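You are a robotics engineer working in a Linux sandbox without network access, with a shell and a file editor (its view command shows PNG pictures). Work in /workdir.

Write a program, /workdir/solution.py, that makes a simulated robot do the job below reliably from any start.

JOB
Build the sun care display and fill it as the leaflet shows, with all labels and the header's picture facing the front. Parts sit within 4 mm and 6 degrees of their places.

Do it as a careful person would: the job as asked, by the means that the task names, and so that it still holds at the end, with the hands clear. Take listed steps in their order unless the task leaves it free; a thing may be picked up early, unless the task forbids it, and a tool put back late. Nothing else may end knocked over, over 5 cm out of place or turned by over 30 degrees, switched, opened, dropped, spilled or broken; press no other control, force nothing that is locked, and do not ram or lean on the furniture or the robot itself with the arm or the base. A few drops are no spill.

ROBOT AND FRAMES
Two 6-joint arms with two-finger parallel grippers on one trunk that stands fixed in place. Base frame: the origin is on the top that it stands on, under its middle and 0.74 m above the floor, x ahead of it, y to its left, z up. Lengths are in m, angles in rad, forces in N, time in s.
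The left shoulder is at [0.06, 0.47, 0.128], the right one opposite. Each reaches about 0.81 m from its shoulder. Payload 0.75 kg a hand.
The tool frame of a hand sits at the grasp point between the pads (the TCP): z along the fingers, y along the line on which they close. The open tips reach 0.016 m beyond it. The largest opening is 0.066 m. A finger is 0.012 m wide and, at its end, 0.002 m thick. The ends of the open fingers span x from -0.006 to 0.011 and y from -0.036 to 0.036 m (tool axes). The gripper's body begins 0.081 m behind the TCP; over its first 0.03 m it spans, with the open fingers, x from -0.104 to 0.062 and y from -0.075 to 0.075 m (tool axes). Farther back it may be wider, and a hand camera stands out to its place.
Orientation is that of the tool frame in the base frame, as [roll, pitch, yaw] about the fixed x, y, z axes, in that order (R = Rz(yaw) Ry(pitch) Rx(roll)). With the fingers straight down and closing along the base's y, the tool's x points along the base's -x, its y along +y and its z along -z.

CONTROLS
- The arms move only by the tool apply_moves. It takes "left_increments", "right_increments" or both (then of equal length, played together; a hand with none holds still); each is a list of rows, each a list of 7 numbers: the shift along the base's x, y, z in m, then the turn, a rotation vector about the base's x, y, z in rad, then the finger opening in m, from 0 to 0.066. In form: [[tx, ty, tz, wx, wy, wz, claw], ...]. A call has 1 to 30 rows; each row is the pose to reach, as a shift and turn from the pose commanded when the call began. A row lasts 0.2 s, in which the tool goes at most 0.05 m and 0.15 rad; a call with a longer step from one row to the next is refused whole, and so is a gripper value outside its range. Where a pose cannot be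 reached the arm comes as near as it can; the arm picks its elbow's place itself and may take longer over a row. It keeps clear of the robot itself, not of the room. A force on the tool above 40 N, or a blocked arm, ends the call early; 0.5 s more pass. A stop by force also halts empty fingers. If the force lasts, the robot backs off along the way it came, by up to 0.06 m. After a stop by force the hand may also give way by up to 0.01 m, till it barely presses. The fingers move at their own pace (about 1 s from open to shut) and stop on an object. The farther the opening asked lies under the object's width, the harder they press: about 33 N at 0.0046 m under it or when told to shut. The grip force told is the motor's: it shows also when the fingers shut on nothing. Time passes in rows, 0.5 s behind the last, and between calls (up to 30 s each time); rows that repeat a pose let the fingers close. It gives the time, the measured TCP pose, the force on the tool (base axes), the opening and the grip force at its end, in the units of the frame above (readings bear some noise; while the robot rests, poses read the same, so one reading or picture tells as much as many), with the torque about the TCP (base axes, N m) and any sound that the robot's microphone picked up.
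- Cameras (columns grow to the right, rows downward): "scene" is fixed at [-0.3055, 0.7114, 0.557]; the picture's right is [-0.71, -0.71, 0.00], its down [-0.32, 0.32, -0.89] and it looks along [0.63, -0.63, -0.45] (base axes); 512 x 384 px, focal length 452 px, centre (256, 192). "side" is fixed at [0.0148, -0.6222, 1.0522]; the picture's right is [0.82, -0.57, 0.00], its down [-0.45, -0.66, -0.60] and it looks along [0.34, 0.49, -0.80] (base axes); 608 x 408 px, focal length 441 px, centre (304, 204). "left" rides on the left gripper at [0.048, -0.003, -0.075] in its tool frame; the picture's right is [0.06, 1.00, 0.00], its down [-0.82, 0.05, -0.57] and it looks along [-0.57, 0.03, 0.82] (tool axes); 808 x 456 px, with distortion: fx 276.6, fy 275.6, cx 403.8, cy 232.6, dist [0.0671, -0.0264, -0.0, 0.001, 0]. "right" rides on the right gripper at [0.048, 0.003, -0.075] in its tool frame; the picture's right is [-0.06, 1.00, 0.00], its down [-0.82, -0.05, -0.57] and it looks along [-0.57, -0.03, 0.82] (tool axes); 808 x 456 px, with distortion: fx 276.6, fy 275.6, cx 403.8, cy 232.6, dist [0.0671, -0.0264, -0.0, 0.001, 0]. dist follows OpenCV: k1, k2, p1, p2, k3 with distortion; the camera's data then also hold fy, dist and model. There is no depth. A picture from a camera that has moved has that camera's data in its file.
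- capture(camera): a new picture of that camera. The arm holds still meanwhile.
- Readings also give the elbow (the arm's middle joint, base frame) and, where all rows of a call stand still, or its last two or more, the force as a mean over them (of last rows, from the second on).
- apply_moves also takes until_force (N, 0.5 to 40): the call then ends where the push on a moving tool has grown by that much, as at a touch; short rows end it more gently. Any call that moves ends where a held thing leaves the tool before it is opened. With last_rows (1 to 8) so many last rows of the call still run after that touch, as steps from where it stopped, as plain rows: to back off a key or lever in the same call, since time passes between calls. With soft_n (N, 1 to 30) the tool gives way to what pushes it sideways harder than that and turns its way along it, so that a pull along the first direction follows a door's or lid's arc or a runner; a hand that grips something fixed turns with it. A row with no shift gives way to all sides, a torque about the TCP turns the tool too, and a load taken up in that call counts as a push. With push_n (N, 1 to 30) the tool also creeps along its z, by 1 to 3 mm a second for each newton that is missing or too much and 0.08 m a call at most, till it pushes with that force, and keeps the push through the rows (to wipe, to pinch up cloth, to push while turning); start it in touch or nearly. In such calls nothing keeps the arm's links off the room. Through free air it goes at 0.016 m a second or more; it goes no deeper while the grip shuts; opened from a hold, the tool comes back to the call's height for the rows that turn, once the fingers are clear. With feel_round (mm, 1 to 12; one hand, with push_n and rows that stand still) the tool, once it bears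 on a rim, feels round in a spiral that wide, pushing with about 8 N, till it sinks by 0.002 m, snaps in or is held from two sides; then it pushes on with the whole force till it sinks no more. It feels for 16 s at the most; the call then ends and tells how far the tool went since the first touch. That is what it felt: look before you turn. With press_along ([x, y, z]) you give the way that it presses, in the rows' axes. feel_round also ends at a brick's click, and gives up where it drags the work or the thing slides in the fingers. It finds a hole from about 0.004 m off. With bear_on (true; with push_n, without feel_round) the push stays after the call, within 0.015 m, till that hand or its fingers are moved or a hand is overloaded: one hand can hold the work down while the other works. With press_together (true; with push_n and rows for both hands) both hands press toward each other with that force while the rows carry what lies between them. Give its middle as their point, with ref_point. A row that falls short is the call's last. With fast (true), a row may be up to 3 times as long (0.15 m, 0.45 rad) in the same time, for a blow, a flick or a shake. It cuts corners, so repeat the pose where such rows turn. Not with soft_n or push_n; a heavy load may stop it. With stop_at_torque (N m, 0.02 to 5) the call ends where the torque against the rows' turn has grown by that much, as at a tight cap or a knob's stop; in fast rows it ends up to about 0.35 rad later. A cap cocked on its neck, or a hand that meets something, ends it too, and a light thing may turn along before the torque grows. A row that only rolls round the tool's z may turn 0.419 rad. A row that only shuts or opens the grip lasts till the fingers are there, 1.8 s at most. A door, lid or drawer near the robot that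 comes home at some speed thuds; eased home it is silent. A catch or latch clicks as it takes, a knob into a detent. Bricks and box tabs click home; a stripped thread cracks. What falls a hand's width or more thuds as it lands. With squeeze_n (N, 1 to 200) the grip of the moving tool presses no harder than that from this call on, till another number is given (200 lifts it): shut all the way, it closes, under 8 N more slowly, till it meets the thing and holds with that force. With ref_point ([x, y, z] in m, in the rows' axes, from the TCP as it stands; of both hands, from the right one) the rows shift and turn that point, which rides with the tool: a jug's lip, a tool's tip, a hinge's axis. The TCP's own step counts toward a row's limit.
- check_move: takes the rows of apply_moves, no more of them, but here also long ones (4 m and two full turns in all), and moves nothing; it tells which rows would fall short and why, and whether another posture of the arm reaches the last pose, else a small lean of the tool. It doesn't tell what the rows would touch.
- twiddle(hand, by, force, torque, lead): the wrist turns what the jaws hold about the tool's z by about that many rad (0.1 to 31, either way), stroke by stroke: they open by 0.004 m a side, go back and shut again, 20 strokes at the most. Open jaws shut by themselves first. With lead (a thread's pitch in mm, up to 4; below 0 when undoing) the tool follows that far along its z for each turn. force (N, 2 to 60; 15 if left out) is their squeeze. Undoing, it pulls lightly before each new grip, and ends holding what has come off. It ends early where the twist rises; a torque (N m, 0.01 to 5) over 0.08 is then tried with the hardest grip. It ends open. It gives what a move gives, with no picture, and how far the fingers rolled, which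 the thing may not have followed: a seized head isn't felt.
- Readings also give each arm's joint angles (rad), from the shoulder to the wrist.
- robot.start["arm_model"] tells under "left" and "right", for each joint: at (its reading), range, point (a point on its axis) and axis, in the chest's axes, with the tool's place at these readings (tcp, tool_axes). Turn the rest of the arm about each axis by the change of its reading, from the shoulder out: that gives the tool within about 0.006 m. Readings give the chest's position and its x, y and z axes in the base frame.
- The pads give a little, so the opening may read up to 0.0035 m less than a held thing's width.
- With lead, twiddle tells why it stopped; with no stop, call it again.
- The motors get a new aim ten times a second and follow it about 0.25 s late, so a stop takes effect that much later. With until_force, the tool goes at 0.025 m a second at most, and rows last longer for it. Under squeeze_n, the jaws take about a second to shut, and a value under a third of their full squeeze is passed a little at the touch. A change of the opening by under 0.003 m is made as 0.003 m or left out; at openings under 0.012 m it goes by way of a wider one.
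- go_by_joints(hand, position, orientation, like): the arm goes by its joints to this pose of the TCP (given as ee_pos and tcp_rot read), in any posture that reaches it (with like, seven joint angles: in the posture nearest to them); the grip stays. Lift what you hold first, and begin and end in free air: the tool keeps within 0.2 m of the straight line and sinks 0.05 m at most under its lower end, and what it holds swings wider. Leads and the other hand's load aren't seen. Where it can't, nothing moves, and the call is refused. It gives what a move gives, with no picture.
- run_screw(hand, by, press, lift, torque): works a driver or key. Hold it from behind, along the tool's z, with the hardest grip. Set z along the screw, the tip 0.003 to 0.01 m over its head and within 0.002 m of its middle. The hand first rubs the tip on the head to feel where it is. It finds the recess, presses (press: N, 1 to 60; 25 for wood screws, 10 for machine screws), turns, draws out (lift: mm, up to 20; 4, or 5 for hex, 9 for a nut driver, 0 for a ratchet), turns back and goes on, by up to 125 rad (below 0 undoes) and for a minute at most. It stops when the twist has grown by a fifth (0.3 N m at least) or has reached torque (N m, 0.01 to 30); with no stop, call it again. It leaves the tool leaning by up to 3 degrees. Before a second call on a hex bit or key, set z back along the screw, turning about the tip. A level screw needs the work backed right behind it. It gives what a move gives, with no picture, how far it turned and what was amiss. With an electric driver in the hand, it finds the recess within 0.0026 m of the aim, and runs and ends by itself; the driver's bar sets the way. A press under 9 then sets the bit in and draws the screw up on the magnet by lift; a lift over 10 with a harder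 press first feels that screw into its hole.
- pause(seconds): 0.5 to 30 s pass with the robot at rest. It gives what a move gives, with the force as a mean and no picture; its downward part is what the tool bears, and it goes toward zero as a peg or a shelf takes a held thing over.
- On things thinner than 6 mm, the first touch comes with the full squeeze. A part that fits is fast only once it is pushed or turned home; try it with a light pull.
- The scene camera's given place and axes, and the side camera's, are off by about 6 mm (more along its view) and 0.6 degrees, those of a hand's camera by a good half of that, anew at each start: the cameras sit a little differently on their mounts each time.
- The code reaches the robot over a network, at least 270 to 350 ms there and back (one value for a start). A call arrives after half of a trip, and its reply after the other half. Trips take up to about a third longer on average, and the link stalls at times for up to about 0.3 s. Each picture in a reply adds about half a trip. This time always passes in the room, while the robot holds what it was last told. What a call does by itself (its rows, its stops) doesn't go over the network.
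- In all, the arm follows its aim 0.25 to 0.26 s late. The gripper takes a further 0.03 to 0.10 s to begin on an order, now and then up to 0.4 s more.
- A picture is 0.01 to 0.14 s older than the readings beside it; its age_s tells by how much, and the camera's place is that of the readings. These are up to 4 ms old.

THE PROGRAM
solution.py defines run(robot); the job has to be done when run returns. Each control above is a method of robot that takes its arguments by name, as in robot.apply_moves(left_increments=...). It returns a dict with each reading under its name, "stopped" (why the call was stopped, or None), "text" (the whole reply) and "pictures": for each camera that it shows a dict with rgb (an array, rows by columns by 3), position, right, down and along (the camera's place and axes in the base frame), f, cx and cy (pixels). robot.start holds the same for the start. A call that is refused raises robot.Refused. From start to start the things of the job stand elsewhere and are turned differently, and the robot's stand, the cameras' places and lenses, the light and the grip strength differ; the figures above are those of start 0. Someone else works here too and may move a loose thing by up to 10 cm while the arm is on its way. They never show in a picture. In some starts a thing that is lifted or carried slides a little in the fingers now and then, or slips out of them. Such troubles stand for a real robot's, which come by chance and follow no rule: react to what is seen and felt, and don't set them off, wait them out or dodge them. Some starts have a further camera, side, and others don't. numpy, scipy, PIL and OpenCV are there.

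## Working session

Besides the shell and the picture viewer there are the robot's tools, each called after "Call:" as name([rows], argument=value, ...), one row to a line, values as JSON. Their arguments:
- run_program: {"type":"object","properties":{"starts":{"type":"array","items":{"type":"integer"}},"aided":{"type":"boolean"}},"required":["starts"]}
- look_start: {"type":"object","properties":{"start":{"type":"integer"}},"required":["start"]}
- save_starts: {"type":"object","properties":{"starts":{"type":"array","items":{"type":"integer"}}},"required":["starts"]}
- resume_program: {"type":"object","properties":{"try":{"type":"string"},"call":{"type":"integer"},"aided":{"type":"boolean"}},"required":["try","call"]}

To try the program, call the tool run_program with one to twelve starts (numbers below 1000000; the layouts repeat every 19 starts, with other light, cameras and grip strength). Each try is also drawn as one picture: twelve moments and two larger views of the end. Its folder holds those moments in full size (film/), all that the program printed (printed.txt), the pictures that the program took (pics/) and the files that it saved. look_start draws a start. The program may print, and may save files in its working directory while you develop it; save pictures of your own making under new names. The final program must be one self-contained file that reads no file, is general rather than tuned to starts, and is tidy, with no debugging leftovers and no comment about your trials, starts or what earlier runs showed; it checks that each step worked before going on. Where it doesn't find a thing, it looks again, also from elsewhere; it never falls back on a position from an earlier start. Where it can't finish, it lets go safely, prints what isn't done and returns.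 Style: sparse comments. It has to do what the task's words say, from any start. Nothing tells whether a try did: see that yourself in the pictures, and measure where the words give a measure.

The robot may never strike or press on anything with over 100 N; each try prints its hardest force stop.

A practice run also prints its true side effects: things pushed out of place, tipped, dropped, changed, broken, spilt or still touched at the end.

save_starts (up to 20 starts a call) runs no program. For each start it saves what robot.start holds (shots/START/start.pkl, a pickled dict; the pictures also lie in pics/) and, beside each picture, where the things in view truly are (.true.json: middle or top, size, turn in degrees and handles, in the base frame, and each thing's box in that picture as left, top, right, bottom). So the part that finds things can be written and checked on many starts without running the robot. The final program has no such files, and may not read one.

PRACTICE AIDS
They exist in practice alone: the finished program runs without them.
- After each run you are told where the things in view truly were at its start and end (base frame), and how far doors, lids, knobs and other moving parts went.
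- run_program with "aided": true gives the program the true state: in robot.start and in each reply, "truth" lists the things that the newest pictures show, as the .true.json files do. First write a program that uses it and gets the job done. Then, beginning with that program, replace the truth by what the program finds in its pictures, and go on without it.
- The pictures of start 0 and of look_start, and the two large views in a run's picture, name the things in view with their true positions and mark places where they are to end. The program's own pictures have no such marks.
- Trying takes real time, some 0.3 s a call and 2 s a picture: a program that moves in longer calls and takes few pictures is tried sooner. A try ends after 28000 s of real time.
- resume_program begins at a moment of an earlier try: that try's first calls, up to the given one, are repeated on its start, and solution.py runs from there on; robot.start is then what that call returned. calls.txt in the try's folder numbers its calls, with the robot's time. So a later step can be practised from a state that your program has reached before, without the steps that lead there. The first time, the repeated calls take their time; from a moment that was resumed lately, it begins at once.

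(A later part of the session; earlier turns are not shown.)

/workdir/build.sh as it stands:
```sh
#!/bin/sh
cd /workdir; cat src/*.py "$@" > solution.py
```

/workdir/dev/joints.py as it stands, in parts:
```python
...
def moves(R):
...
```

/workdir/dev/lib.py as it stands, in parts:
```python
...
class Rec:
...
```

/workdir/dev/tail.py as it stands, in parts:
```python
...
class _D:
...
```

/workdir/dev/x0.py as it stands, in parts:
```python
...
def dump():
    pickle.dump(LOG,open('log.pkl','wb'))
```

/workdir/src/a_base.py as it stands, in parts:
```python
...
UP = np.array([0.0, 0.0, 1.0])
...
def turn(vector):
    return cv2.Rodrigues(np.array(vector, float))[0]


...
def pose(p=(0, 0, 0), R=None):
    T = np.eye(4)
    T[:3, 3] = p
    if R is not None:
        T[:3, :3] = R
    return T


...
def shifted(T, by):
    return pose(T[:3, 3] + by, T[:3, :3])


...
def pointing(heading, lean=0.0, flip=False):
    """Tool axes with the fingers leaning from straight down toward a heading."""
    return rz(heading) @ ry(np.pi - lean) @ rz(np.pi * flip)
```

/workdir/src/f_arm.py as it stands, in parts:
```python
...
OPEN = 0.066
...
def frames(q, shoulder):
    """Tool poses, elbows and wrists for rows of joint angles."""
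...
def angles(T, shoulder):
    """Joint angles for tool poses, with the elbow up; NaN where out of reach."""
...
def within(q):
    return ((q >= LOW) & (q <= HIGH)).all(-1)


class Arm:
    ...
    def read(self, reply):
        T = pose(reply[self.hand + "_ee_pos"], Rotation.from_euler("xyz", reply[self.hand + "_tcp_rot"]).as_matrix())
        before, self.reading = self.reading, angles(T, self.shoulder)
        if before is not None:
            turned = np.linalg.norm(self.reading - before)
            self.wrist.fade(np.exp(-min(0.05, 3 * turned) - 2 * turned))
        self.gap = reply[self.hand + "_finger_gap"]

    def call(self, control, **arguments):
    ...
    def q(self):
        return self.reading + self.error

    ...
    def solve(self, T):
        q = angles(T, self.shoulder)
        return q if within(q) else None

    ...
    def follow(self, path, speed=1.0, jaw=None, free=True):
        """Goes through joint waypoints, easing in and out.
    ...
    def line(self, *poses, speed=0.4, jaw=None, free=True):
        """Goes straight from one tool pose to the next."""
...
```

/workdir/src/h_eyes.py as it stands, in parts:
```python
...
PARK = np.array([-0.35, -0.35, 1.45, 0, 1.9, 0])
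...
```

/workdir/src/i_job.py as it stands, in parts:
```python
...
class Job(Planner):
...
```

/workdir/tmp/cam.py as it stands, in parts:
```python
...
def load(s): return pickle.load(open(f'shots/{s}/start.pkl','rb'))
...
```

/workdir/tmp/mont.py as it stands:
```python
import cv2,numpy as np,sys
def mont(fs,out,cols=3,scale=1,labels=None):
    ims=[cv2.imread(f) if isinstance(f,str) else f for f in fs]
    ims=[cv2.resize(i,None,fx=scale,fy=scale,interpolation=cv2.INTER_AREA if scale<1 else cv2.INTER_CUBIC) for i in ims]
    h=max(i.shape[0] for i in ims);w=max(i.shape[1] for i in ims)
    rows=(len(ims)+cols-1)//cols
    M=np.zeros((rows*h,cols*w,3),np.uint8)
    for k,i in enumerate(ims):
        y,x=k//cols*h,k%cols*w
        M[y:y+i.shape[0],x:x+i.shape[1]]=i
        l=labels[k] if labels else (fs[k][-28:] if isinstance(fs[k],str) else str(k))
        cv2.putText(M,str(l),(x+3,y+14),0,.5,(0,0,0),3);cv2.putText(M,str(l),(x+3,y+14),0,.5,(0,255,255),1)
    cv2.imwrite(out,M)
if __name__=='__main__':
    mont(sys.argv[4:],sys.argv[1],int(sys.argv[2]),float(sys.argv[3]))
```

```bash
cd /workdir && sed -n '/INSERT/,$p' runs/014_start8/log.txt | cut -c1-150 | grep -v "PARK\|END\|plinth True\|holder True" | head -120; grep "search\|TROUBLE\|plan" runs/014_start4/log.txt runs/014_start1/log.txt -h| cut -c1-150
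```

```text
  46  133.8  INSERT L support 
  48  143.4   go L [366 -135 93] q[-1.02 0.96 0.60 -0.34 1.07 0.63] miss[0.4 2.5 3.9]
  49  143.4   #20L support True n115 s0.88 u0.1 d[-0.0 0.1 -0.1 -0.1 0.0 0.0] err[2.9 -0.3 -0.5] 0.0d lean 0.2/1
  50  149.3   go R [344 -234 305] q[0.65 -0.01 1.32 0.08 1.72 -0.64] miss[0.8 -0.0 -0.1]
  51  149.3   #21R support True n82 s0.63 u1.5 d[0.2 0.6 -0.6 0.8 -0.1 0.3] err[2.5 -0.3 -0.8] 0.2d lean 0.3/1
  51  149.3   ENTER L support   
  52  154.4    line L miss[0.6 1.0 -6.7] at[-1.9 -1.0 -0.3 -6.6 6.4 0.7] F[0 0 -2]
  53  154.4    #22L support True n98 s0.91 u0.2 d[-0.1 0.1 0.0 -0.1 0.1 -0.0] err[2.9 -0.3 -0.9] -0.4d lean 9.3/9
  54  154.4    #23R support True n103 s0.69 u1.0 d[-0.4 0.5 -0.6 0.7 0.1 0.1] err[2.6 -0.4 -1.1] -0.4d lean 8.9/9
  55  158.2    line L miss[-2.4 0.4 -5.1] at[-4.9 -1.6 1.4 -6.8 6.5 0.1] F[8 -12 -0]
  56  160.4    line L miss[0.7 -0.2 3.0] at[-1.8 -2.2 9.5 -7.1 5.9 0.5] F[-3 5 -2]
  57  163.4    press L miss[-0.9 -2.1 1.9] at[-3.4 -0.1 -0.2 -7.2 5.7 0.2] F[11 -18 -2]
  58  167.3    press L miss[-3.1 -1.6 1.1] at[-0.6 -0.6 -3.1 -3.7 6.1 -0.3] F[-12 15 -2]
  59  172.5    press L miss[2.2 -1.7 8.8] at[3.4 -1.7 -0.1 -0.8 -0.3 0.2] F[10 -14 3]
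  60  174.7    press L miss[2.7 -2.4 9.0] at[2.7 -2.4 -0.2 -0.8 -0.4 -0.1] F[-0 4 7]
  61  179.7    press L miss[-0.5 -1.3 0.2] at[-0.5 -1.3 -9.2 -0.1 -0.2 -0.1] F[11 -18 -0]
  62  181.8    press L miss[-0.6 -1.9 1.9] at[-0.6 -1.9 -14.1 -0.3 0.0 -0.1] F[-1 0 6]
  63  181.8   #24R support True n54 s0.61 u0.3 d[0.5 0.4 -0.5 0.2 0.1 0.2] err[2.7 -1.0 -1.2] 0.0d lean 0.2/2
  63  181.8   LET_GO L plinth 0.014
  64  184.5    jaw L 67.0 -> 66.0 0.0N 
  65  187.8    line L miss[-0.2 -1.0 -1.6]  F[1 -1 -1]
  66  188.8    jaw L 66.0 -> 66.0 0.1N 
  67  188.8   #25R support True n108 s0.89 u1.8 d[0.2 2.2 -0.3 1.7 0.0 -0.6] err[2.7 -1.2 -1.6] -0.5d lean 0.9/0
  68  188.8   #26L support True n95 s0.71 u0.8 d[0.4 -0.0 -0.2 -0.4 -0.1 0.4] err[2.9 -1.2 -1.7] -0.1d lean 0.7/0
  68  188.8  seated support True [0.1 -0.4 -0.7 0.7 0.0 -0.1]
  68  188.8 CHECKPOINT support
  68  188.8 INSTALL support
  68  188.8  INSPECT support
  69  195.5    go R [294 -556 368] q[-0.35 -0.35 1.45 0.00 1.90 0.00] miss[-0.1 -0.8 -1.2]
  70  200.7   go L [335 377 156] q[-0.27 -0.23 2.08 -0.09 1.24 1.06] miss[3.1 -2.1 3.7]
  71  200.7   #27L support True n119 s0.91 u3.8 d[0.1 -2.4 -0.4 -2.2 0.1 0.3] err[3.1 -0.5 -1.1] -0.4d lean 2.0/0
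  71  200.7  plan L w6 spot[0 0 46] z[0.00 0.00 -1.00] x[-1.00 0.00 0.00] 
  71  200.7  PICK L support 
  72  206.0   go L [333 375 121] q[-0.31 -0.17 2.13 -0.04 1.17 -0.31] miss[0.9 0.3 0.1]
  73  206.0   #28L support True n79 s0.85 u4.1 d[0.1 0.2 0.0 1.1 -0.1 -0.4] err[3.5 -1.5 -1.2] -0.7d lean 1.2/0
  74  209.4   line L miss[0.0 -1.2 0.8]  F[-1 0 -3]
  75  212.1   line L miss[0.0 1.3 0.5]  F[2 0 -1]
  76  212.1   #29L support True n84 s0.88 u3.1 d[0.2 0.5 0.4 0.6 -0.1 -0.3] err[3.6 -1.5 -1.2] -0.9d lean 0.7/0
  77  214.9   line L miss[0.7 0.8 -1.7]  F[1 -1 -2]
  78  217.0   line L miss[0.9 -0.2 1.8]  F[0 0 -1]
  79  218.4   jaw L 0.0 -> 5.0 26.3N 
  80  221.4   line L miss[0.0 0.5 1.3] z 42.1 F[-0 -0 -2]
  81  221.4   #30L support True n51 s0.93 u0.1 d[0.0 0.0 -0.2 0.3 0.0 -0.1] err[3.5 -1.2 -1.1] -0.5d lean 0.8/1
  81  221.4  INSERT L support 
  82  227.8   go L [367 97 97] q[-0.88 0.48 1.33 0.00 1.32 -0.88] miss[-2.3 -1.1 2.3]
  83  227.8   #31L support True n54 s0.96 u0.2 d[0.1 0.1 -0.1 -0.0 -0.1 0.1] err[3.1 -1.3 -0.8] 0.0d lean 0.5/1
  84  234.4   go R [297 -40 231] q[1.06 0.08 1.57 0.03 0.92 -0.05] miss[-0.7 0.6 0.8]
  85  234.4   #32R support True n118 s0.78 u1.1 d[0.1 0.7 0.6 0.2 -0.4 0.1] err[3.3 -1.2 -0.0] 0.2d lean 0.6/1
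  85  234.4   ENTER L support   
  86  238.9    line L miss[-1.0 0.2 -2.4] at[-3.5 -1.8 4.0 -6.5 6.0 0.4] F[-4 4 -4]
  87  238.9    #33L support True n57 s0.97 u0.3 d[-0.1 -0.1 -0.3 -0.2 0.1 0.1] err[3.2 -1.3 -0.8] -0.6d lean 9.0/9
  88  238.9    #34R support True n117 s0.77 u2.2 d[0.8 0.8 0.8 0.2 -0.6 0.2] err[3.5 -1.1 -0.1] -0.5d lean 8.7/9
  89  242.8    line L miss[2.0 -2.4 2.8] at[-0.5 -4.4 9.2 -7.5 5.8 0.1] F[1 -2 1]
  90  244.9    line L miss[-0.8 0.6 -2.1] at[-3.3 -1.4 4.3 -6.9 5.9 0.1] F[2 -2 -0]
  91  247.3    press L miss[-0.1 -1.7 2.1] at[-2.6 0.3 0.1 -7.1 5.9 -0.0] F[7 -9 1]
  92  251.4    press L miss[-2.0 -0.7 0.0] at[0.5 0.2 -4.2 -3.8 6.0 -0.1] F[-8 6 -1]
  93  256.6    press L miss[-0.5 0.5 -0.2] at[0.7 0.5 -10.2 0.1 0.4 0.0] F[7 -8 -1]
  94  258.6    press L miss[0.7 -0.7 3.1] at[0.7 -0.7 -12.9 -0.0 0.1 0.1] F[2 -2 10]
  95  260.4    press L miss[0.6 -0.9 3.1] at[0.6 -0.9 -12.9 -0.1 0.2 -0.1] F[-0 0 8]
  96  260.4   #35R support True n81 s0.85 u1.0 d[0.0 0.9 -0.9 0.1 0.0 0.3] err[2.6 -1.8 -0.5] 0.0d lean 0.2/0
  96  260.4   LET_GO L plinth 0.014
  97  262.8    jaw L 16.8 -> 16.8 0.1N 
  98  266.0    line L miss[-0.3 -0.4 -1.2]  F[-1 0 -1]
  99  267.6    jaw L 66.0 -> 65.8 0.1N 
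 100  267.6   #36R support True n124 s0.78 u0.6 d[-0.2 0.4 -0.8 0.0 -0.3 0.5] err[3.1 -1.8 -0.8] 0.5d lean 0.2/0
 101  267.6   #37L support True n75 s0.94 u1.0 d[0.3 0.2 -0.6 -0.4 0.1 -0.7] err[3.2 -1.3 -1.2] -0.2d lean 0.2/0
 101  267.6  seated support True [0.3 -0.2 -0.2 -0.2 -0.0 0.0]
 101  267.6 CHECKPOINT shelf
 101  267.6 INSTALL shelf
 101  267.6  INSPECT shelf
 102  274.6    go L [292 553 370] q[0.35 -0.35 1.45 0.00 1.90 0.00] miss[-2.0 -2.3 1.2]
 103  278.7   go R [150 -346 234] q[1.04 -0.75 2.18 -0.06 1.63 0.64] miss[2.5 0.3 2.0]
 104  278.7   #38R shelf True n436 s1.00 u0.1 d[-1.7 0.6 0.1 0.0 0.1 -0.1] err[3.1 -1.6 0.0] -0.3d lean 0.0/0
 104  278.7  plan R w56 spot[0 0 11] z[-0.12 0.00 -0.99] x[0.99 0.00 -0.12] 
 104  278.7  PICK R shelf 
 105  285.5   go R [195 -319 77] q[0.91 -0.32 2.43 -0.09 1.12 2.46] miss[-1.4 2.1 -1.3]
 106  285.5   #39R shelf True n256 s1.00 u0.4 d[0.9 -0.3 0.6 -0.0 0.1 -0.1] err[3.2 -0.6 0.0] -0.4d lean 0.0/0
 107  288.7   line R miss[-1.7 -0.9 0.0]  F[-0 -2 1]
 108  291.3   line R miss[-0.0 0.9 0.7]  F[-0 -0 -1]
 109  291.3   #40R shelf True n236 s0.96 u0.4 d[-0.1 0.0 0.4 0.0 -0.0 -0.1] err[3.2 -0.7 0.1] -0.4d lean 0.0/0
 110  293.5   jaw R 0.0 -> 55.4 25.2N 
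 111  296.1   line R miss[-0.4 -1.6 -1.6] z 18.5 F[-1 0 -3]
 112  296.1   #41R shelf True n231 s0.97 u0.1 d[-0.1 0.1 0.4 -0.0 -0.0 -0.1] err[2.4 -0.3 -0.1] -0.4d lean 0.3/0
 112  296.1  INSERT R shelf 
 114  307.9   go R [366 -19 113] q[0.95 0.63 1.01 0.07 1.40 -0.63] miss[0.0 0.7 -2.4]
 115  307.9   #42R shelf True n226 s0.96 u0.3 d[0.0 -0.1 -0.1 0.1 0.0 -0.1] err[3.4 -1.5 -0.4] -0.3d lean 0.3/0
 116  313.7   go L [313 161 279] q[-0.78 -0.14 1.63 -0.23 1.22 0.51] miss[0.3 3.0 -2.0]
 117  313.7   #43L shelf True n314 s0.94 u0.3 d[-0.3 0.3 -0.1 0.1 -0.1 0.0] err[2.9 -0.6 0.4] -0.4d lean 0.4/0
 117  313.7   ENTER R shelf   
 118  316.9    line R miss[1.2 0.1 3.5] at[-0.1 1.2 7.5 0.2 0.1 -0.3] F[0 1 0]
 119  316.9    #44R shelf True n228 s0.97 u0.1 d[0.1 -0.1 0.0 0.1 0.1 0.0] err[3.2 -1.0 0.3] -0.4d lean 0.3/0
 120  316.9    #45L shelf True n313 s0.95 u0.6 d[-0.2 0.3 -0.6 0.0 -0.0 0.1] err[3.2 -0.9 0.0] -0.3d lean 0.3/0
 121  320.9    line R miss[0.1 -0.0 -0.6] at[0.0 0.1 3.4 -0.2 -0.1 0.3] F[3 5 -1]
 122  323.1    press R miss[0.2 -0.6 0.0] at[0.6 0.2 -4.5 -0.1 0.1 -0.2] F[4 5 2]
 123  325.0    press R miss[0.5 -1.0 -2.6] at[1.0 0.5 -9.1 0.1 0.1 -0.2] F[2 3 2]
 124  326.8    press R miss[0.4 -1.5 -2.3] at[1.5 0.4 -15.2 0.2 0.1 -0.2] F[2 2 0]
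 125  328.7    press R miss[0.6 0.7 2.0] at[-0.7 0.6 -17.0 0.1 0.4 0.1] F[-8 -10 -1]
 126  328.7   #46L shelf True n239 s0.89 u0.4 d[-0.1 -0.1 -0.0 -0.0 -0.4 -0.0] err[3.3 -1.2 -0.2] -0.1d lean 0.0/0
 126  328.7   LET_GO R plinth 0.017
 127  330.5    jaw R 67.4 -> 66.0 0.1N 
 128  333.9    line R miss[-0.2 -0.7 -5.3]  F[0 1 -2]
 129  334.9    jaw R 66.0 -> 66.0 0.0N 
 130  334.9   #47L shelf True n343 s0.87 u0.2 d[0.5 -0.2 0.1 0.0 0.1 -0.1] err[3.1 -0.7 -0.2] -0.2d lean 0.1/0
 131  334.9   #48R shelf True n235 s0.99 u0.1 d[0.1 0.1 0.0 -0.0 -0.1 0.1] err[3.1 -0.8 -0.1] -0.1d lean 0.0/0
 131  334.9  seated shelf True [-0.2 0.5 -0.1 0.0 0.0 0.0]
 131  334.9 CHECKPOINT orange tube
  10   21.4  search plinth True [335 79 14] err[-0.2 -0.9 1.0] 0.4d lean 0.0/0
  36   89.7  search header True [619 174 109] err[3.7 3.9 0.5] 179.8d lean 0.0/2
  36   89.7  search leaflet True [486 83 132] 
  36   89.7  search ball True [623 514 55] 
  36   89.7  search shelf True [287 -343 7] err[4.5 -0.3 0.0] 0.0d lean 0.0/0
  36   89.7  search green bottle True [508 -241 44] err[5.0 1.3 0.2] -165.8d lean 0.0/0
  36   89.7  search carton True [438 -313 41] err[4.5 1.0 0.1] 0.4d lean 0.0/0
  36   89.7  search white bottle True [432 -381 44] err[4.8 0.9 0.2] 43.7d lean 0.0/0
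  36   89.7  search yellow tube True [180 -312 56] err[4.9 -1.8 0.1] -176.2d lean 0.0/0
  36   89.7  search orange tube True [403 -137 56] err[2.8 0.5 0.1] 0.1d lean 0.0/0
  36   89.7  search blue tube True [213 -122 56] err[4.6 0.9 0.1] -179.5d lean 0.0/0
  36   89.7  search lip balm True [493 -383 35] err[6.8 1.6 0.1] 0.0d lean 0.0/0
  36   89.7  search lip balm True [440 -218 35] err[2.8 1.6 0.1] 0.0d lean 0.0/0
  36   89.7  search part holder True [414 705 11] err[176.8 280.4 0.0] 77.6d lean 0.0/0
  38  117.3    search part holder True [365 725 11] err[128.0 300.5 0.0] 71.1d lean 0.0/0
  40  123.2    search part holder True [627 730 11] err[390.1 305.4 0.0] 77.3d lean 0.0/0
  42  128.9    search part holder True [421 807 11] err[184.3 382.5 0.0] -7.2d lean 0.0/0
  44  134.8    search part holder False [421 807 11] 
  46  139.4    search part holder True [234 731 11] 
  50  149.6   TROUBLE the arm stopped: out of reach go
  52  152.5   TROUBLE the arm stopped: out of reach go
  54  155.3   TROUBLE the arm stopped: out of reach go
  62  170.3    search part holder True [159 807 11] err[-77.8 381.5 0.0] -3.6d lean 0.0/0
  64  176.1   TROUBLE the arm stopped: out of reach go
  66  178.8   TROUBLE the arm stopped: out of reach go
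  68  181.5   TROUBLE the arm stopped: out of reach go
  68  181.5  TROUBLE given up install
  10   21.0  search plinth True [338 63 14] err[3.0 -17.1 1.0] 1.1d lean 0.0/0
  36   86.6  search header True [596 238 109] err[6.0 9.1 0.5] -180.0d lean 0.0/2
  36   86.6  search leaflet True [475 73 132] 
  36   86.6  search ball True [610 510 55] 
  36   86.6  search shelf True [143 -124 7] err[-6.8 -0.0 0.0] 0.0d lean 0.0/0
  36   86.6  search green bottle False [0 0 44] 
  36   86.6  search carton True [432 -180 41] err[-5.8 1.0 0.1] -179.9d lean 0.0/0
  36   86.6  search white bottle True [452 -374 44] err[-5.4 2.0 0.2] 26.0d lean 0.0/0
  36   86.6  search yellow tube True [459 -304 56] err[-4.7 2.2 0.1] -179.4d lean 0.0/0
  36   86.6  search orange tube True [496 -153 56] err[-10.5 2.7 0.1] -177.2d lean 0.0/0
  36   86.6  search blue tube True [300 -208 56] err[-5.5 -1.7 0.1] 0.2d lean 0.0/0
  36   86.6  search lip balm True [266 -353 35] err[-5.2 1.1 0.1] 0.0d lean 0.0/0
  36   86.6  search lip balm True [265 -341 35] err[-6.2 13.0 0.1] 0.0d lean 0.0/0
  36   86.6  search part holder True [361 373 11] err[-7.4 0.7 0.0] 0.3d lean 0.0/0
  45  135.4  search green bottle False [0 0 44] 
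  54  163.8  search green bottle False [0 0 44] 
  63  190.8  search green bottle False [0 0 44] 
  72  215.4  TROUBLE not found: green bottle take_stock
```

```bash
cd /workdir && cat > tmp/j3.py <<'EOF'
exec(open('/workdir/dev/joints.py').read().split("if __name__")[0])
def sag(q,sh):
    T, elbow, wrist = (v[0] for v in frames(q, sh))
    out = np.array([np.cos(q[0]), np.sin(q[0]), 0])
    e, w, t = ((p - sh) @ out for p in (elbow, wrist, T[:3, 3]))
    return np.array([0,2.8*(3.9 * e + 4.4 * (e + w) + 3.9 * (w + t)), 2.4*(4.4 * (w - e) + 3.9 * (w + t - 2 * e)),0,0,0])*1e-3
if __name__=='__main__':
  R=Rec(sys.argv[1])
  f=lambda v:' '.join(f'{x*1e3:5.0f}' for x in v)
  for m in moves(R):
    if m['h'][0]!=sys.argv[2] or len(m['aims'])<4: continue
    A=m['aims'];rel=np.allclose(A[-2],A[-3],atol=1e-7);a=A[-2] if rel else A[-1];s=sag(m['q'],m['sh'])
    print(m['i'],f"{len(A):2d}",'dq',f(np.clip(m['q']-m['q0'],-.999,.999)),'| edge',f(a-m['q']+s),'| drag',f(A[-2]-A[-1]) if rel else '','| sag',f(s[1:3]))
EOF
python3 tmp/j3.py 014_start8 l
```

```text
2 10 dq   -38    10  -246    -2   237   -37 | edge    -3    15    -4     1     0    -5 | drag    -3    17    -7     0     5    -3 | sag    16     8
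5 14 dq   915  -343   410     6   -86   918 | edge     8   -17    18    -1   -11     6 | drag     3   -15     7     1    -4     3 | sag    10     8
9 15 dq  -999   214  -217    99  -170  -506 | edge    -3    14    -7     3    -9     1 | drag    -3    16    -7     1    -4    -3 | sag    15     9
11 14 dq   -32   -64    55  -124   118   999 | edge    -4   -20    15    -1     1     1 | drag    -3   -16     7    -1     4     3 | sag    13     9
13 16 dq   341   239  -304   126    -7  -951 | edge     3    16    -7     2    -1    -4 | drag     3    17    -7     1     4    -3 | sag    17     9
15 12 dq   -44  -711   741   -78   119   631 | edge    -9   -13    18    -1    -5    -4 | drag    -3   -14     7    -1     4     3 | sag     5     8
17 14 dq   598   461  -418     0   -36  -445 | edge     6    10    -1     1    -8    -4 | drag     3    16    -8     1    -4    -3 | sag    13     8
19 11 dq   614  -335   129     2    56   264 | edge     6    -9     7    -3     5     2 | drag     3   -14     8    -1     4     3 | sag     7     8
37 12 dq  -533   -17   757    72  -735  -494 | edge    -5   -11    14     4    -6    -9 | drag    -3   -14     7     1    -4    -3 | sag     7     9
39 23 dq   561   293     7  -672   154   999 | edge    -1     5    10    -5    -3    -1 | drag     3    15     7    -2    -4     3 | sag    10     7
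41  7 dq   -52    30    57   -30  -105    22 | edge     1    14     9    -7    -0     6 | drag    -3    14     7    -2    -4     3 | sag    10     7
42  9 dq   -34    63    45   -47   -98    53 | edge    -1    13    12    -7    -3     3 | drag    -2    15     7    -2    -4     3 | sag    11     6
45 11 dq    -0   -84   -42    33   101   -85 | edge     1   -14    -7    -2     3    -2 | drag    -0   -14    -7     2     4    -3 | sag    10     7
47 30 dq  -999   948  -999   294  -145  -999 | edge    -6    47   -61     4    23   -11 | drag  | sag    27    10
48  5 dq    -5    62   -47     3    -3    -2 | edge    -3    36   -30     1     4    -2 | drag    -2    19    -8     2    -3     3 | sag    27    10
52 14 dq    48   -32   174  -242  -135   150 | edge     0   -22     4    -6     1     3 | drag     2   -19     9    -2    -3     3 | sag    27    10
55  7 dq    -0   -10    18   -19    -7    23 | edge    -1   -26    -0     3    -1    -6 | drag     0   -21     9    -2    -3     3 | sag    27    10
56  7 dq     0   -10    -6    14    -1   -15 | edge    -1   -20   -14    -1    -2    -2 | drag     0   -22    -9     2    -3    -3 | sag    27    10
57 11 dq    -0    -6    45   -19   -32    35 | edge     5   -23     8    -5     1     1 | drag  | sag    27    10
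58 15 dq    -4    77  -165    82   121   -89 | edge     0    23   -17     7     6   -10 | drag  | sag    27    10
59 22 dq   -40   -14    -9   154   -21   -66 | edge    -5   -15    11     1    -3     1 | drag  | sag    27    10
60  7 dq    -1     1    -1    -1    -1     5 | edge    -6    23    22     2    -8    -4 | drag  | sag    27    10
61 21 dq    -5     3    19     4   -12    -2 | edge     3   -23     3    -3     3    -2 | drag  | sag    27    10
62  6 dq     1     7     5   -10   -10     7 | edge     2    17    12     2    -5    -1 | drag  | sag    27    10
65 12 dq    21  -143    93     4    58     3 | edge     2   -30    13    -5    -1    -1 | drag     2   -21     8    -0     3     0 | sag    26    10
70 20 dq   721  -999   999   300   236   348 | edge     8   -22    22    -4    -3    10 | drag     2   -16     9     0     2     0 | sag     9     9
72 17 dq   -39    66    54    46   -74  -999 | edge    -3    10    10    -0    -3    -4 | drag    -2    16     9     0    -2    -1 | sag    10     8
74  7 dq   -21    49    56    12  -100   -19 | edge    -0    11    12     2    -6    -1 | drag    -2    16     9     0    -2    -1 | sag    10     8
75  9 dq     5    55    57     0  -111     5 | edge    -1    13    10     1    -7    -2 | drag     2    16     9    -0    -2     0 | sag    11     7
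77  6 dq    -6    10    -4    10    -1    -6 | edge    -6     6    -6     1     1    -3 | drag    -1    16    -9     0     2    -1 | sag    11     7
78  6 dq    -3   -12     1    -1     1     4 | edge    -6   -19     3     2     2    -8 | drag    -2   -16     0     0     3     0 | sag    11     7
80 11 dq     6   -68   -57    -1   121     8 | edge    -4   -14    -8     3     1    -9 | drag     2   -14    -9     0     3     0 | sag    10     8
82 23 dq  -552   601  -833    18   230  -568 | edge     3    22     2     1     2     4 | drag     2    17     9    -0    -3     1 | sag    21     9
86 14 dq    77    11    39  -166   -45   123 | edge     5    14     6    -6    -2    10 | drag     2    17     8    -0    -3     1 | sag    21     8
89  6 dq     7    -0   -14   -14     6    17 | edge     2   -19     0    -0     2     2 | drag     2   -17    -8    -1     3     1 | sag    21     8
90  6 dq    -3    -2    19     6    -9    -2 | edge     0   -19     2    -2     4    -2 | drag    -2   -17     6     0    -2    -1 | sag    21     8
91  8 dq     5    -0    15    -4   -17    11 | edge     6   -19    13    -2    -4     0 | drag  | sag    21     8
92 15 dq   -16    47   -69    44    60   -33 | edge     2    21   -13     2    11    -6 | drag  | sag    21     8
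93 22 dq   -60    -9    28   121   -41   -95 | edge    -2   -22     9     3    -5    -4 | drag  | sag    21     8
94  6 dq    -3     1     7     3   -14    -5 | edge    -1    15    16     0   -10    -2 | drag  | sag    21     8
95  5 dq     0     1    -1    -1     1     2 | edge    -1    14    18     1   -11    -4 | drag  | sag    21     8
98 12 dq     1   -46  -125    -2   174     2 | edge     0   -23    -2     0     2    -4 | drag    -1   -17    -4    -0     1    -2 | sag    21     9
102 20 dq   999  -830   213     8   473   856 | edge     7    -8    -5     0     1    11 | drag     1   -13    -4     0     1     2 | sag     6     8
116 18 dq  -999   214   187  -226  -675   521 | edge    -4    15    -9    -5    -4     3 | drag    -1    15    -4    -0    -1     2 | sag    12     9
```

```bash
cd /workdir && cat > tmp/exp3.py <<'EOF'
def _work(self):
    out = []; rng = np.random.default_rng(int(self.right.reading[0] * 1e4) % 1000)
    for arm in self.arms: arm.line(shifted(arm.tool, [-0.02, 0, 0.08]), jaw=OPEN)
    for arm in self.arms:
        arm.other.follow([PARK * [arm.side, 1, 1, 1, 1, 1]])
        arm.droop[:] = 0; arm.drag = np.array([2.5, 18.5, 7.0, 1.5, 4.5, 3.0]) * 1e-3
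        def rec(tag):
            for k in range(3):
                if k: arm.call('pause', seconds=0.5)
                out.append((arm.hand, tag, k, arm.aim.copy(), arm.reading.copy(), arm.way.copy(), _D.t))
        for i in range(10):
            while True:
                r = [0.2, 0.3, 0.4, 0.5, 0.58, 0.64, 0.68, 0.45, 0.25, 0.62][i]; a = -arm.side * rng.uniform(-0.2, 0.3)
                T = pose(arm.shoulder * [1, 1, 0] + [r * np.cos(a), r * np.sin(a), rng.uniform(0.22, 0.28)], pointing(a + rng.uniform(-1, 1), rng.uniform(0, 0.3) + (r > 0.5) * (r - 0.45) * 3))
                if all(arm.solve(shifted(T, UP * h)) is not None for h in (-0.03, 0.02)): break
            arm.follow([arm.solve(T)], free=False); rec('long')
            arm.line(shifted(T, -UP * 0.02), speed=0.2, free=False); rec('down')
            T = shifted(T, -UP * 0.02) @ pose(R=turn(rng.normal(0, 0.06, 3)))
            arm.line(T, speed=0.15, free=False); rec('tilt')
            arm.line(shifted(T, rng.normal(0, 0.004, 3)), speed=0.1, free=False); rec('small')
    _pk.dump(out, open('out.pkl', 'wb'))
Job.work = _work
EOF
./build.sh dev/tail.py tmp/exp3.py
```

```text
(no output)
```

Call:
run_program(starts=[4,27], aided=true)

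```text
start 4: the program ran to its end; ended at 9 s after 5 calls; force stops 0; side effects: none; picture: runs/015_start4/film.png
truly, at the start (base frame, m): shelf support middle [0.213, 0.512, 0.044], turned -75.0 degrees; shelf support middle [0.229, 0.454, 0.044], turned -75.0 degrees; display shelf middle [0.282, -0.343, 0.007], turned -91.0 degrees; header board middle [0.615, 0.17, 0.108], turned -71.0 degrees; sun topper middle [0.253, 0.362, 0.04], turned -75.0 degrees; yellow tester tube middle [0.175, -0.31, 0.056], turned -151.0 degrees; orange tester tube middle [0.4, -0.137, 0.056], turned 50.0 degrees; blue tester tube middle [0.208, -0.123, 0.056], turned -52.0 degrees; green tester bottle middle [0.503, -0.242, 0.044], turned 134.0 degrees; white tester bottle middle [0.427, -0.382, 0.044], turned 96.0 degrees; cooling mask carton middle [0.434, -0.314, 0.041], turned 164.0 degrees; lip balm stick middle [0.486, -0.385, 0.035], turned 139.0 degrees; lip balm stick middle [0.437, -0.22, 0.035], turned 163.0 degrees; display plinth middle [0.335, 0.08, 0.013], turned -90.0 degrees; slotted board holder middle [0.618, 0.172, 0.011], turned -71.0 degrees; slotted part holder middle [0.237, 0.425, 0.011], turned -75.0 degrees
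truly, at the end (base frame, m): shelf support middle [0.213, 0.512, 0.044], turned -75.0 degrees; shelf support middle [0.229, 0.454, 0.044], turned -75.0 degrees; display shelf middle [0.282, -0.343, 0.007], turned -91.0 degrees; header board middle [0.615, 0.17, 0.108], turned -71.0 degrees; sun topper middle [0.253, 0.362, 0.04], turned -75.0 degrees; yellow tester tube middle [0.175, -0.31, 0.056], turned -151.0 degrees; orange tester tube middle [0.4, -0.137, 0.056], turned 50.0 degrees; blue tester tube middle [0.208, -0.123, 0.056], turned -52.0 degrees; green tester bottle middle [0.503, -0.242, 0.044], turned 134.0 degrees; white tester bottle middle [0.427, -0.382, 0.044], turned 96.0 degrees; cooling mask carton middle [0.434, -0.314, 0.041], turned 164.0 degrees; lip balm stick middle [0.486, -0.385, 0.035], turned 139.0 degrees; lip balm stick middle [0.437, -0.22, 0.035], turned 163.0 degrees; display plinth middle [0.335, 0.08, 0.013], turned -90.0 degrees; slotted part holder middle [0.237, 0.425, 0.011], turned -75.0 degrees; slotted board holder middle [0.618, 0.172, 0.011], turned -71.0 degrees
CRASH Trouble('the arm stopped: out of reach') run/run/_work/line
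calls 5 pics 0 t 9 cpu 0 done 0

start 27: the program ran to its end; ended at 4 s after 2 calls; force stops 0; side effects: none; picture: runs/015_start27/film.png
truly, at the start (base frame, m): shelf support middle [0.326, 0.433, 0.044], turned -89.0 degrees; shelf support middle [0.326, 0.373, 0.044], turned -89.0 degrees; display shelf middle [0.193, -0.322, 0.007], turned 94.0 degrees; header board middle [0.557, 0.137, 0.108], turned -88.0 degrees; sun topper middle [0.327, 0.278, 0.04], turned -89.0 degrees; yellow tester tube middle [0.346, -0.477, 0.056], turned 166.0 degrees; orange tester tube middle [0.479, -0.093, 0.056], turned 68.0 degrees; blue tester tube middle [0.491, -0.286, 0.056], turned 63.0 degrees; green tester bottle middle [0.331, -0.246, 0.044], turned -149.0 degrees; white tester bottle middle [0.422, -0.334, 0.044], turned 2.0 degrees; cooling mask carton middle [0.426, -0.558, 0.041], turned -128.0 degrees; lip balm stick middle [0.497, -0.405, 0.035], turned 171.0 degrees; lip balm stick middle [0.571, -0.051, 0.035], turned 76.0 degrees; display plinth middle [0.335, -0.02, 0.013], turned -90.0 degrees; slotted part holder middle [0.327, 0.343, 0.011], turned -89.0 degrees; slotted board holder middle [0.561, 0.137, 0.011], turned -88.0 degrees
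truly, at the end (base frame, m): shelf support middle [0.326, 0.433, 0.044], turned -89.0 degrees; shelf support middle [0.326, 0.373, 0.044], turned -89.0 degrees; display shelf middle [0.193, -0.322, 0.007], turned 94.0 degrees; header board middle [0.557, 0.137, 0.108], turned -88.0 degrees; sun topper middle [0.327, 0.278, 0.04], turned -89.0 degrees; yellow tester tube middle [0.346, -0.477, 0.056], turned 166.0 degrees; orange tester tube middle [0.479, -0.093, 0.056], turned 68.0 degrees; blue tester tube middle [0.491, -0.286, 0.056], turned 63.0 degrees; green tester bottle middle [0.331, -0.246, 0.044], turned -149.0 degrees; white tester bottle middle [0.422, -0.334, 0.044], turned 2.0 degrees; cooling mask carton middle [0.426, -0.558, 0.041], turned -128.0 degrees; lip balm stick middle [0.497, -0.405, 0.035], turned 171.0 degrees; lip balm stick middle [0.571, -0.051, 0.035], turned 76.0 degrees; display plinth middle [0.335, -0.02, 0.013], turned -90.0 degrees; slotted part holder middle [0.327, 0.343, 0.011], turned -89.0 degrees; slotted board holder middle [0.561, 0.137, 0.011], turned -88.0 degrees
CRASH Trouble('the way is out of reach') run/run/_work/line
calls 2 pics 0 t 4 cpu 0 done 0
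```

```bash
cd /workdir && python3 - <<'EOF'
p='/workdir/tmp/exp3.py';s=open(p).read()
s=s.replace("    for arm in self.arms: arm.line(shifted(arm.tool, [-0.02, 0, 0.08]), jaw=OPEN)\n","    for arm in self.arms: arm.follow([arm.q + [0, -0.3, 0, 0, 0, 0]])\n")
s=s.replace("if all(arm.solve(shifted(T, UP * h)) is not None for h in (-0.03, 0.02)): break","if all(arm.solve(shifted(T, UP * h)) is not None for h in (-0.03, 0.02)) and arm.solve(T)[4] < 1.9 and arm.solve(T)[2] > 0.55: break")
open(p,'w').write(s)
EOF
./build.sh dev/tail.py tmp/exp3.py; python3 - <<'EOF'
exec(open('/workdir/dev/lib.py').read())
rng=np.random.default_rng(0)
for r in [0.2, 0.3, 0.4, 0.5, 0.58, 0.64, 0.68, 0.45, 0.25, 0.62]:
    n=0
    for k in range(300):
        T=pose([r,0,rng.uniform(.22,.28)],pointing(rng.uniform(-1,1),rng.uniform(0,.3)+(r>.5)*(r-.45)*3));q=[angles(shifted(T,UP*h),np.array([0,0,.128])) for h in (0,-.03,.02)]
        n+=within(np.array(q)).all() and q[0][4]<1.9 and q[0][2]>.55
    print(r,n)
EOF
```

```text
0.2 300
0.3 300
0.4 300
0.5 255
0.58 213
0.64 122
0.68 55
0.45 300
0.25 300
0.62 144
```

Call:
run_program(starts=[4,27], aided=true)

```text
start 4: the program ran to its end; ended at 365 s after 206 calls; force stops 1, the hardest at 40 N; side effects: sun display leaflet is still touched; picture: runs/016_start4/film.png
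truly, at the start (base frame, m): shelf support middle [0.213, 0.512, 0.044], turned -75.0 degrees; shelf support middle [0.229, 0.454, 0.044], turned -75.0 degrees; display shelf middle [0.282, -0.343, 0.007], turned -91.0 degrees; header board middle [0.615, 0.17, 0.108], turned -71.0 degrees; sun topper middle [0.253, 0.362, 0.04], turned -75.0 degrees; yellow tester tube middle [0.175, -0.31, 0.056], turned -151.0 degrees; orange tester tube middle [0.4, -0.137, 0.056], turned 50.0 degrees; blue tester tube middle [0.208, -0.123, 0.056], turned -52.0 degrees; green tester bottle middle [0.503, -0.242, 0.044], turned 134.0 degrees; white tester bottle middle [0.427, -0.382, 0.044], turned 96.0 degrees; cooling mask carton middle [0.434, -0.314, 0.041], turned 164.0 degrees; lip balm stick middle [0.486, -0.385, 0.035], turned 139.0 degrees; lip balm stick middle [0.437, -0.22, 0.035], turned 163.0 degrees; display plinth middle [0.335, 0.08, 0.013], turned -90.0 degrees; slotted board holder middle [0.618, 0.172, 0.011], turned -71.0 degrees; slotted part holder middle [0.237, 0.425, 0.011], turned -75.0 degrees
truly, at the end (base frame, m): shelf support middle [0.213, 0.512, 0.044], turned -75.0 degrees; shelf support middle [0.229, 0.454, 0.044], turned -75.0 degrees; display shelf middle [0.282, -0.343, 0.007], turned -91.0 degrees; header board middle [0.615, 0.17, 0.108], turned -71.0 degrees; sun topper middle [0.253, 0.362, 0.04], turned -75.0 degrees; yellow tester tube middle [0.175, -0.31, 0.056], turned -151.0 degrees; orange tester tube middle [0.4, -0.137, 0.056], turned 50.0 degrees; blue tester tube middle [0.208, -0.123, 0.056], turned -52.0 degrees; green tester bottle middle [0.503, -0.242, 0.044], turned 134.0 degrees; white tester bottle middle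 [0.427, -0.382, 0.044], turned 96.0 degrees; cooling mask carton middle [0.434, -0.314, 0.041], turned 164.0 degrees; lip balm stick middle [0.486, -0.385, 0.035], turned 139.0 degrees; lip balm stick middle [0.437, -0.22, 0.035], turned 163.0 degrees; leaflet middle [0.718, -0.263, 0.14], turned -90.0 degrees; slotted part holder middle [0.237, 0.425, 0.011], turned -75.0 degrees
CRASH Trouble('the arm stopped: stopped in row 5 (right hand): the force on the tool passed its limit at 40 N (the readings are from after the stop); the commanded pose is now the measured one') run/run/_work/line
calls 206 pics 0 t 365 cpu 1 done 0

start 27: the program ran to its end; ended at 418 s after 246 calls; force stops 0; side effects: none; picture: runs/016_start27/film.png
truly, at the start (base frame, m): shelf support middle [0.326, 0.433, 0.044], turned -89.0 degrees; shelf support middle [0.326, 0.373, 0.044], turned -89.0 degrees; display shelf middle [0.193, -0.322, 0.007], turned 94.0 degrees; header board middle [0.557, 0.137, 0.108], turned -88.0 degrees; sun topper middle [0.327, 0.278, 0.04], turned -89.0 degrees; yellow tester tube middle [0.346, -0.477, 0.056], turned 166.0 degrees; orange tester tube middle [0.479, -0.093, 0.056], turned 68.0 degrees; blue tester tube middle [0.491, -0.286, 0.056], turned 63.0 degrees; green tester bottle middle [0.331, -0.246, 0.044], turned -149.0 degrees; white tester bottle middle [0.422, -0.334, 0.044], turned 2.0 degrees; cooling mask carton middle [0.426, -0.558, 0.041], turned -128.0 degrees; lip balm stick middle [0.497, -0.405, 0.035], turned 171.0 degrees; lip balm stick middle [0.571, -0.051, 0.035], turned 76.0 degrees; display plinth middle [0.335, -0.02, 0.013], turned -90.0 degrees; slotted part holder middle [0.327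, 0.343, 0.011], turned -89.0 degrees; slotted board holder middle [0.561, 0.137, 0.011], turned -88.0 degrees
truly, at the end (base frame, m): shelf support middle [0.326, 0.433, 0.044], turned -89.0 degrees; shelf support middle [0.326, 0.373, 0.044], turned -89.0 degrees; display shelf middle [0.193, -0.322, 0.007], turned 94.0 degrees; header board middle [0.557, 0.137, 0.108], turned -88.0 degrees; sun topper middle [0.327, 0.278, 0.04], turned -89.0 degrees; yellow tester tube middle [0.346, -0.477, 0.056], turned 166.0 degrees; orange tester tube middle [0.479, -0.093, 0.056], turned 68.0 degrees; blue tester tube middle [0.491, -0.286, 0.056], turned 63.0 degrees; green tester bottle middle [0.331, -0.246, 0.044], turned -149.0 degrees; white tester bottle middle [0.422, -0.334, 0.044], turned 2.0 degrees; cooling mask carton middle [0.426, -0.558, 0.041], turned -128.0 degrees; lip balm stick middle [0.497, -0.405, 0.035], turned 171.0 degrees; lip balm stick middle [0.571, -0.051, 0.035], turned 76.0 degrees; leaflet middle [0.704, -0.48, 0.133], turned -90.0 degrees; slotted part holder middle [0.327, 0.343, 0.011], turned -89.0 degrees
calls 246 pics 0 t 418 cpu 2 done 0
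```

```bash
cd /workdir && cat > tmp/j4.py <<'EOF'
import sys;sys.argv=sys.argv[:1]
exec(open('/workdir/tmp/j3.py').read().split("if __name__")[0])
f=lambda v:' '.join(f'{x*1e3:4.0f}' for x in v)
o=pickle.load(open('runs/016_start4/out.pkl','rb'))
for k in range(0,120,3):
    h,tag,_,a,q,w,t=o[k];s=sag(q,np.zeros(3))
    print(tag.ljust(5),''.join('-0+'[int(x)+1] for x in w),'edge',f(a-q+s),'| then',f(o[k+1][4]-q),'|',f(o[k+2][4]-o[k+1][4]),'| sag',f(s[1:3]),f'{q[2]:.2f}')
EOF
python3 tmp/j4.py
```

```text
Traceback (most recent call last):
  File "/workdir/tmp/j4.py", line 2, in <module>
    exec(open('/workdir/tmp/j3.py').read().split("if __name__")[0])
    ~~~~^^^^^^^^^^^^^^^^^^^^^^^^^^^^^^^^^^^^^^^^^^^^^^^^^^^^^^^^^^^
  File "<string>", line 1
    exec(open('/workdir/dev/joints.py').read().split("
                                                     ^
SyntaxError: unterminated string literal (detected at line 1)
```

```bash
cd /workdir && cat >> dev/lib.py <<'EOF'
def sag(q,sh=np.zeros(3)):
    T, elbow, wrist = (v[0] for v in frames(q, sh))
    out = np.array([np.cos(q[0]), np.sin(q[0]), 0])
    e, w, t = ((p - sh) @ out for p in (elbow, wrist, T[:3, 3]))
    return np.array([0,2.8*(3.9 * e + 4.4 * (e + w) + 3.9 * (w + t)), 2.4*(4.4 * (w - e) + 3.9 * (w + t - 2 * e)),0,0,0])*1e-3
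EOF
cat > tmp/j4.py <<'EOF'
exec(open('/workdir/dev/lib.py').read())
f=lambda v:' '.join(f'{x*1e3:3.0f}' for x in v)
o=pickle.load(open('runs/016_start27/out.pkl','rb'))
for k in range(0,120,3):
    h,tag,_,a,q,w,t=o[k];s=sag(q,np.zeros(3))
    print(tag.ljust(5),''.join('-0+'[int(x)+1] for x in w),f(a-q+s),'|',f(o[k+1][4]-q),'|',f(o[k+2][4]-o[k+1][4]),'| sag',f(s[1:3]),f'{q[2]:.2f}')
EOF
python3 tmp/j4.py
```

```text
long  +-++-+  -3 -13  10   5  -3  -3 |   2  -2   2   0  -1  -0 |   1  -1   1  -0  -1   1 | sag   3   9 2.02
down  --++--  -6 -13  14   2  -8  -7 |  -0  -1   1   0  -1  -0 |  -1  -1   1   0   0  -1 | sag   3   9 2.09
tilt  +-+---  -1 -10  13   2  -8  -1 |  -0  -1   1   0  -1  -0 |  -0  -0   1   0  -0  -0 | sag   2   9 2.14
small +++--+  -3   6  11   3  -3  -5 |   2   1   1  -1   0   2 |  -1  -1   2   0  -1  -1 | sag   2   9 2.15
long  -+--++  -5   9 -10   0   3   4 |  -3   2  -3   2   1  -0 |   2  -0  -0  -2  -1   2 | sag   9   9 1.82
down  --++-+  -2 -15  12  -2  -7   1 |  -0  -1   1   0  -1  -0 |  -0  -1   1   0  -1  -0 | sag   8   9 1.89
tilt  ++--++   2   8  -6  -2   1   3 |   2   1  -2  -2   1   2 |   1   1  -1  -0  -0   1 | sag   9   9 1.86
small -+-+--  -4   8  -5   1  -6  -2 |  -0  -0  -1  -0  -1   2 |  -0   0  -1   0  -1  -0 | sag   9   9 1.85
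long  -+-++-  -5  10  -2   4  -2  -8 |  -0   2  -4   2   1  -3 |   0  -0  -0  -1  -1   0 | sag  15   9 1.35
down  --++--  -3 -19  15   1  -8  -2 |  -0  -1   1   0  -1  -1 |  -0  -1   1   0  -0  -0 | sag  15   9 1.43
tilt  --++--  -4 -18  12   4  -5  -4 |  -0  -1   2   0  -1  -0 |   0  -1   1  -0  -0   0 | sag  14   9 1.49
small --++--  -3 -15  11   6  -5  -6 |   0  -1   1  -0  -0  -0 |  -0  -1   1   0  -0  -0 | sag  14   9 1.53
long  ++--++   3  17 -12  -2   5  -0 |   0   2  -3   0  -0   0 |   0   1  -3  -0   2   0 | sag  19   9 1.06
down  +-+---   3 -22  16  -4 -11   2 |  -0  -1   2   0  -1  -0 |  -0  -1   1   0  -0  -0 | sag  19   9 1.13
tilt  +-+---   2 -24  19  -1 -11  -3 |   0  -1   1  -0  -0   0 |   0  -1   1  -0  -0   0 | sag  19   9 1.19
small +++--+   4  15   8  -3  -3   5 |   0   1   1  -0  -2   0 |   0  -0   2  -0  -1   0 | sag  19   9 1.19
long  ++--++   3  11   4  -8  -4   9 |   1   1  -1  -3   0   3 |   0   0  -2   0   1  -0 | sag  23   9 0.76
down  --+--+  -0 -21  10 -11  -5   8 |  -0  -1   2   0  -1  -0 |  -0  -1   1   0  -0  -0 | sag  23   9 0.87
tilt  -+-+++  -3  20 -13  -1   8   2 |  -1   3  -5   1   3  -2 |   0  -1   3  -1  -3   2 | sag  23   9 0.80
small ++--++   1  14  -7  -6   6  -3 |   0   1  -1  -0   0   0 |   1   2  -4  -1   4  -0 | sag  23   9 0.79
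long  --+---  -2 -22   9  -6  -5  -5 |  -0  -1   2  -1  -2   1 |  -0  -1   1   0  -0  -0 | sag  24  10 0.80
down  --+--+  -1 -24  12  -4  -4  -2 |  -0  -1   1   0  -0  -0 |  -0  -1   1  -0  -0   0 | sag  24  10 0.90
tilt  ++--++   4  16  -7  -8   3  -3 |   0   1  -2   0   1  -1 |   0   1  -3   0   1  -1 | sag  24  10 0.84
small ++--+-   2  12   4  -5  -5   0 |   0  -1   1  -2  -2   1 |   0   1  -3   0   2  -1 | sag  24  10 0.76
long  ++++--   3  19   3   2  -6  -6 |  -0   0   0   4   0  -3 |   1   1   1  -1  -1   0 | sag  25  10 0.83
down  +-+--+   4 -25  16 -11 -12   9 |   0  -1   2  -1  -1   1 |   1  -0   0  -4   1   3 | sag  25  10 0.89
tilt  -+-+++  -1  18 -11  -1   7   2 |  -0  -1   2  -0  -3  -1 |   0   1  -3  -2   2   2 | sag  25  10 0.81
small +---++   3 -24  -1  -8  -2   3 |   1  -1  -1  -3   1   2 |  -0  -0  -2   1   2  -1 | sag  25  10 0.79
long  --+++-  -5 -27  20   5  -2  -6 |  -1  -1   2   2   0  -2 |  -0  -1   1   0   0  -0 | sag  19   9 0.98
down  --++--  -3 -27  19  -0  -9  -6 |  -0  -1   2   0  -1  -0 |  -0  -0   1   0  -0  -0 | sag  19   9 1.07
tilt  ++--+-   5  15  -8  -7   6  -4 |   0   0  -1   0   1   0 |   0   1  -1  -0   0  -2 | sag  19   9 1.01
small +-+--+   2 -24  15  -2  -7   3 |   0  -1   2   0  -1   0 |   0  -1   1   0  -0   0 | sag  19   9 1.01
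long  --++-+   7 -13  13  -2  -8  13 |   1  -1   1  -0  -0   3 |  -0  -1   1   0  -0  -0 | sag   6   9 2.03
down  +++--+   4   9   7  -5   1   3 |  -0   0   1   0  -1  -0 |   1  -0   1  -0  -1   1 | sag   6   9 2.10
tilt  +-+--+   4 -12  12  -3  -8   4 |  -0  -0   1  -0  -1   0 |  -0   1  -0   1   1  -1 | sag   5   9 2.18
small +++--+   5   4  11  -5  -6   7 |  -0  -0   1  -0  -1   0 |  -0   1  -1   0   1  -0 | sag   5   9 2.18
long  ++---+   5  18 -12  -6  -3   6 |   1   2  -3  -2   0   1 |   0  -1   0   0  -3   0 | sag  24  10 0.87
down  +-+--+   4 -25  13  -8  -5   2 |   0  -1   1  -0   0   0 |   0  -1   1  -0  -0   0 | sag  24  10 0.94
tilt  -+-++-  -4  19 -10   1   3  -4 |  -1   1  -2   1   0   0 |  -0   1  -3   0   1  -1 | sag  24  10 0.83
small --++--  -4 -19  -1   2  -4  -5 |   1   3  -7  -1   5   2 |  -2  -2   3   2  -3  -2 | sag  24  10 0.83
```

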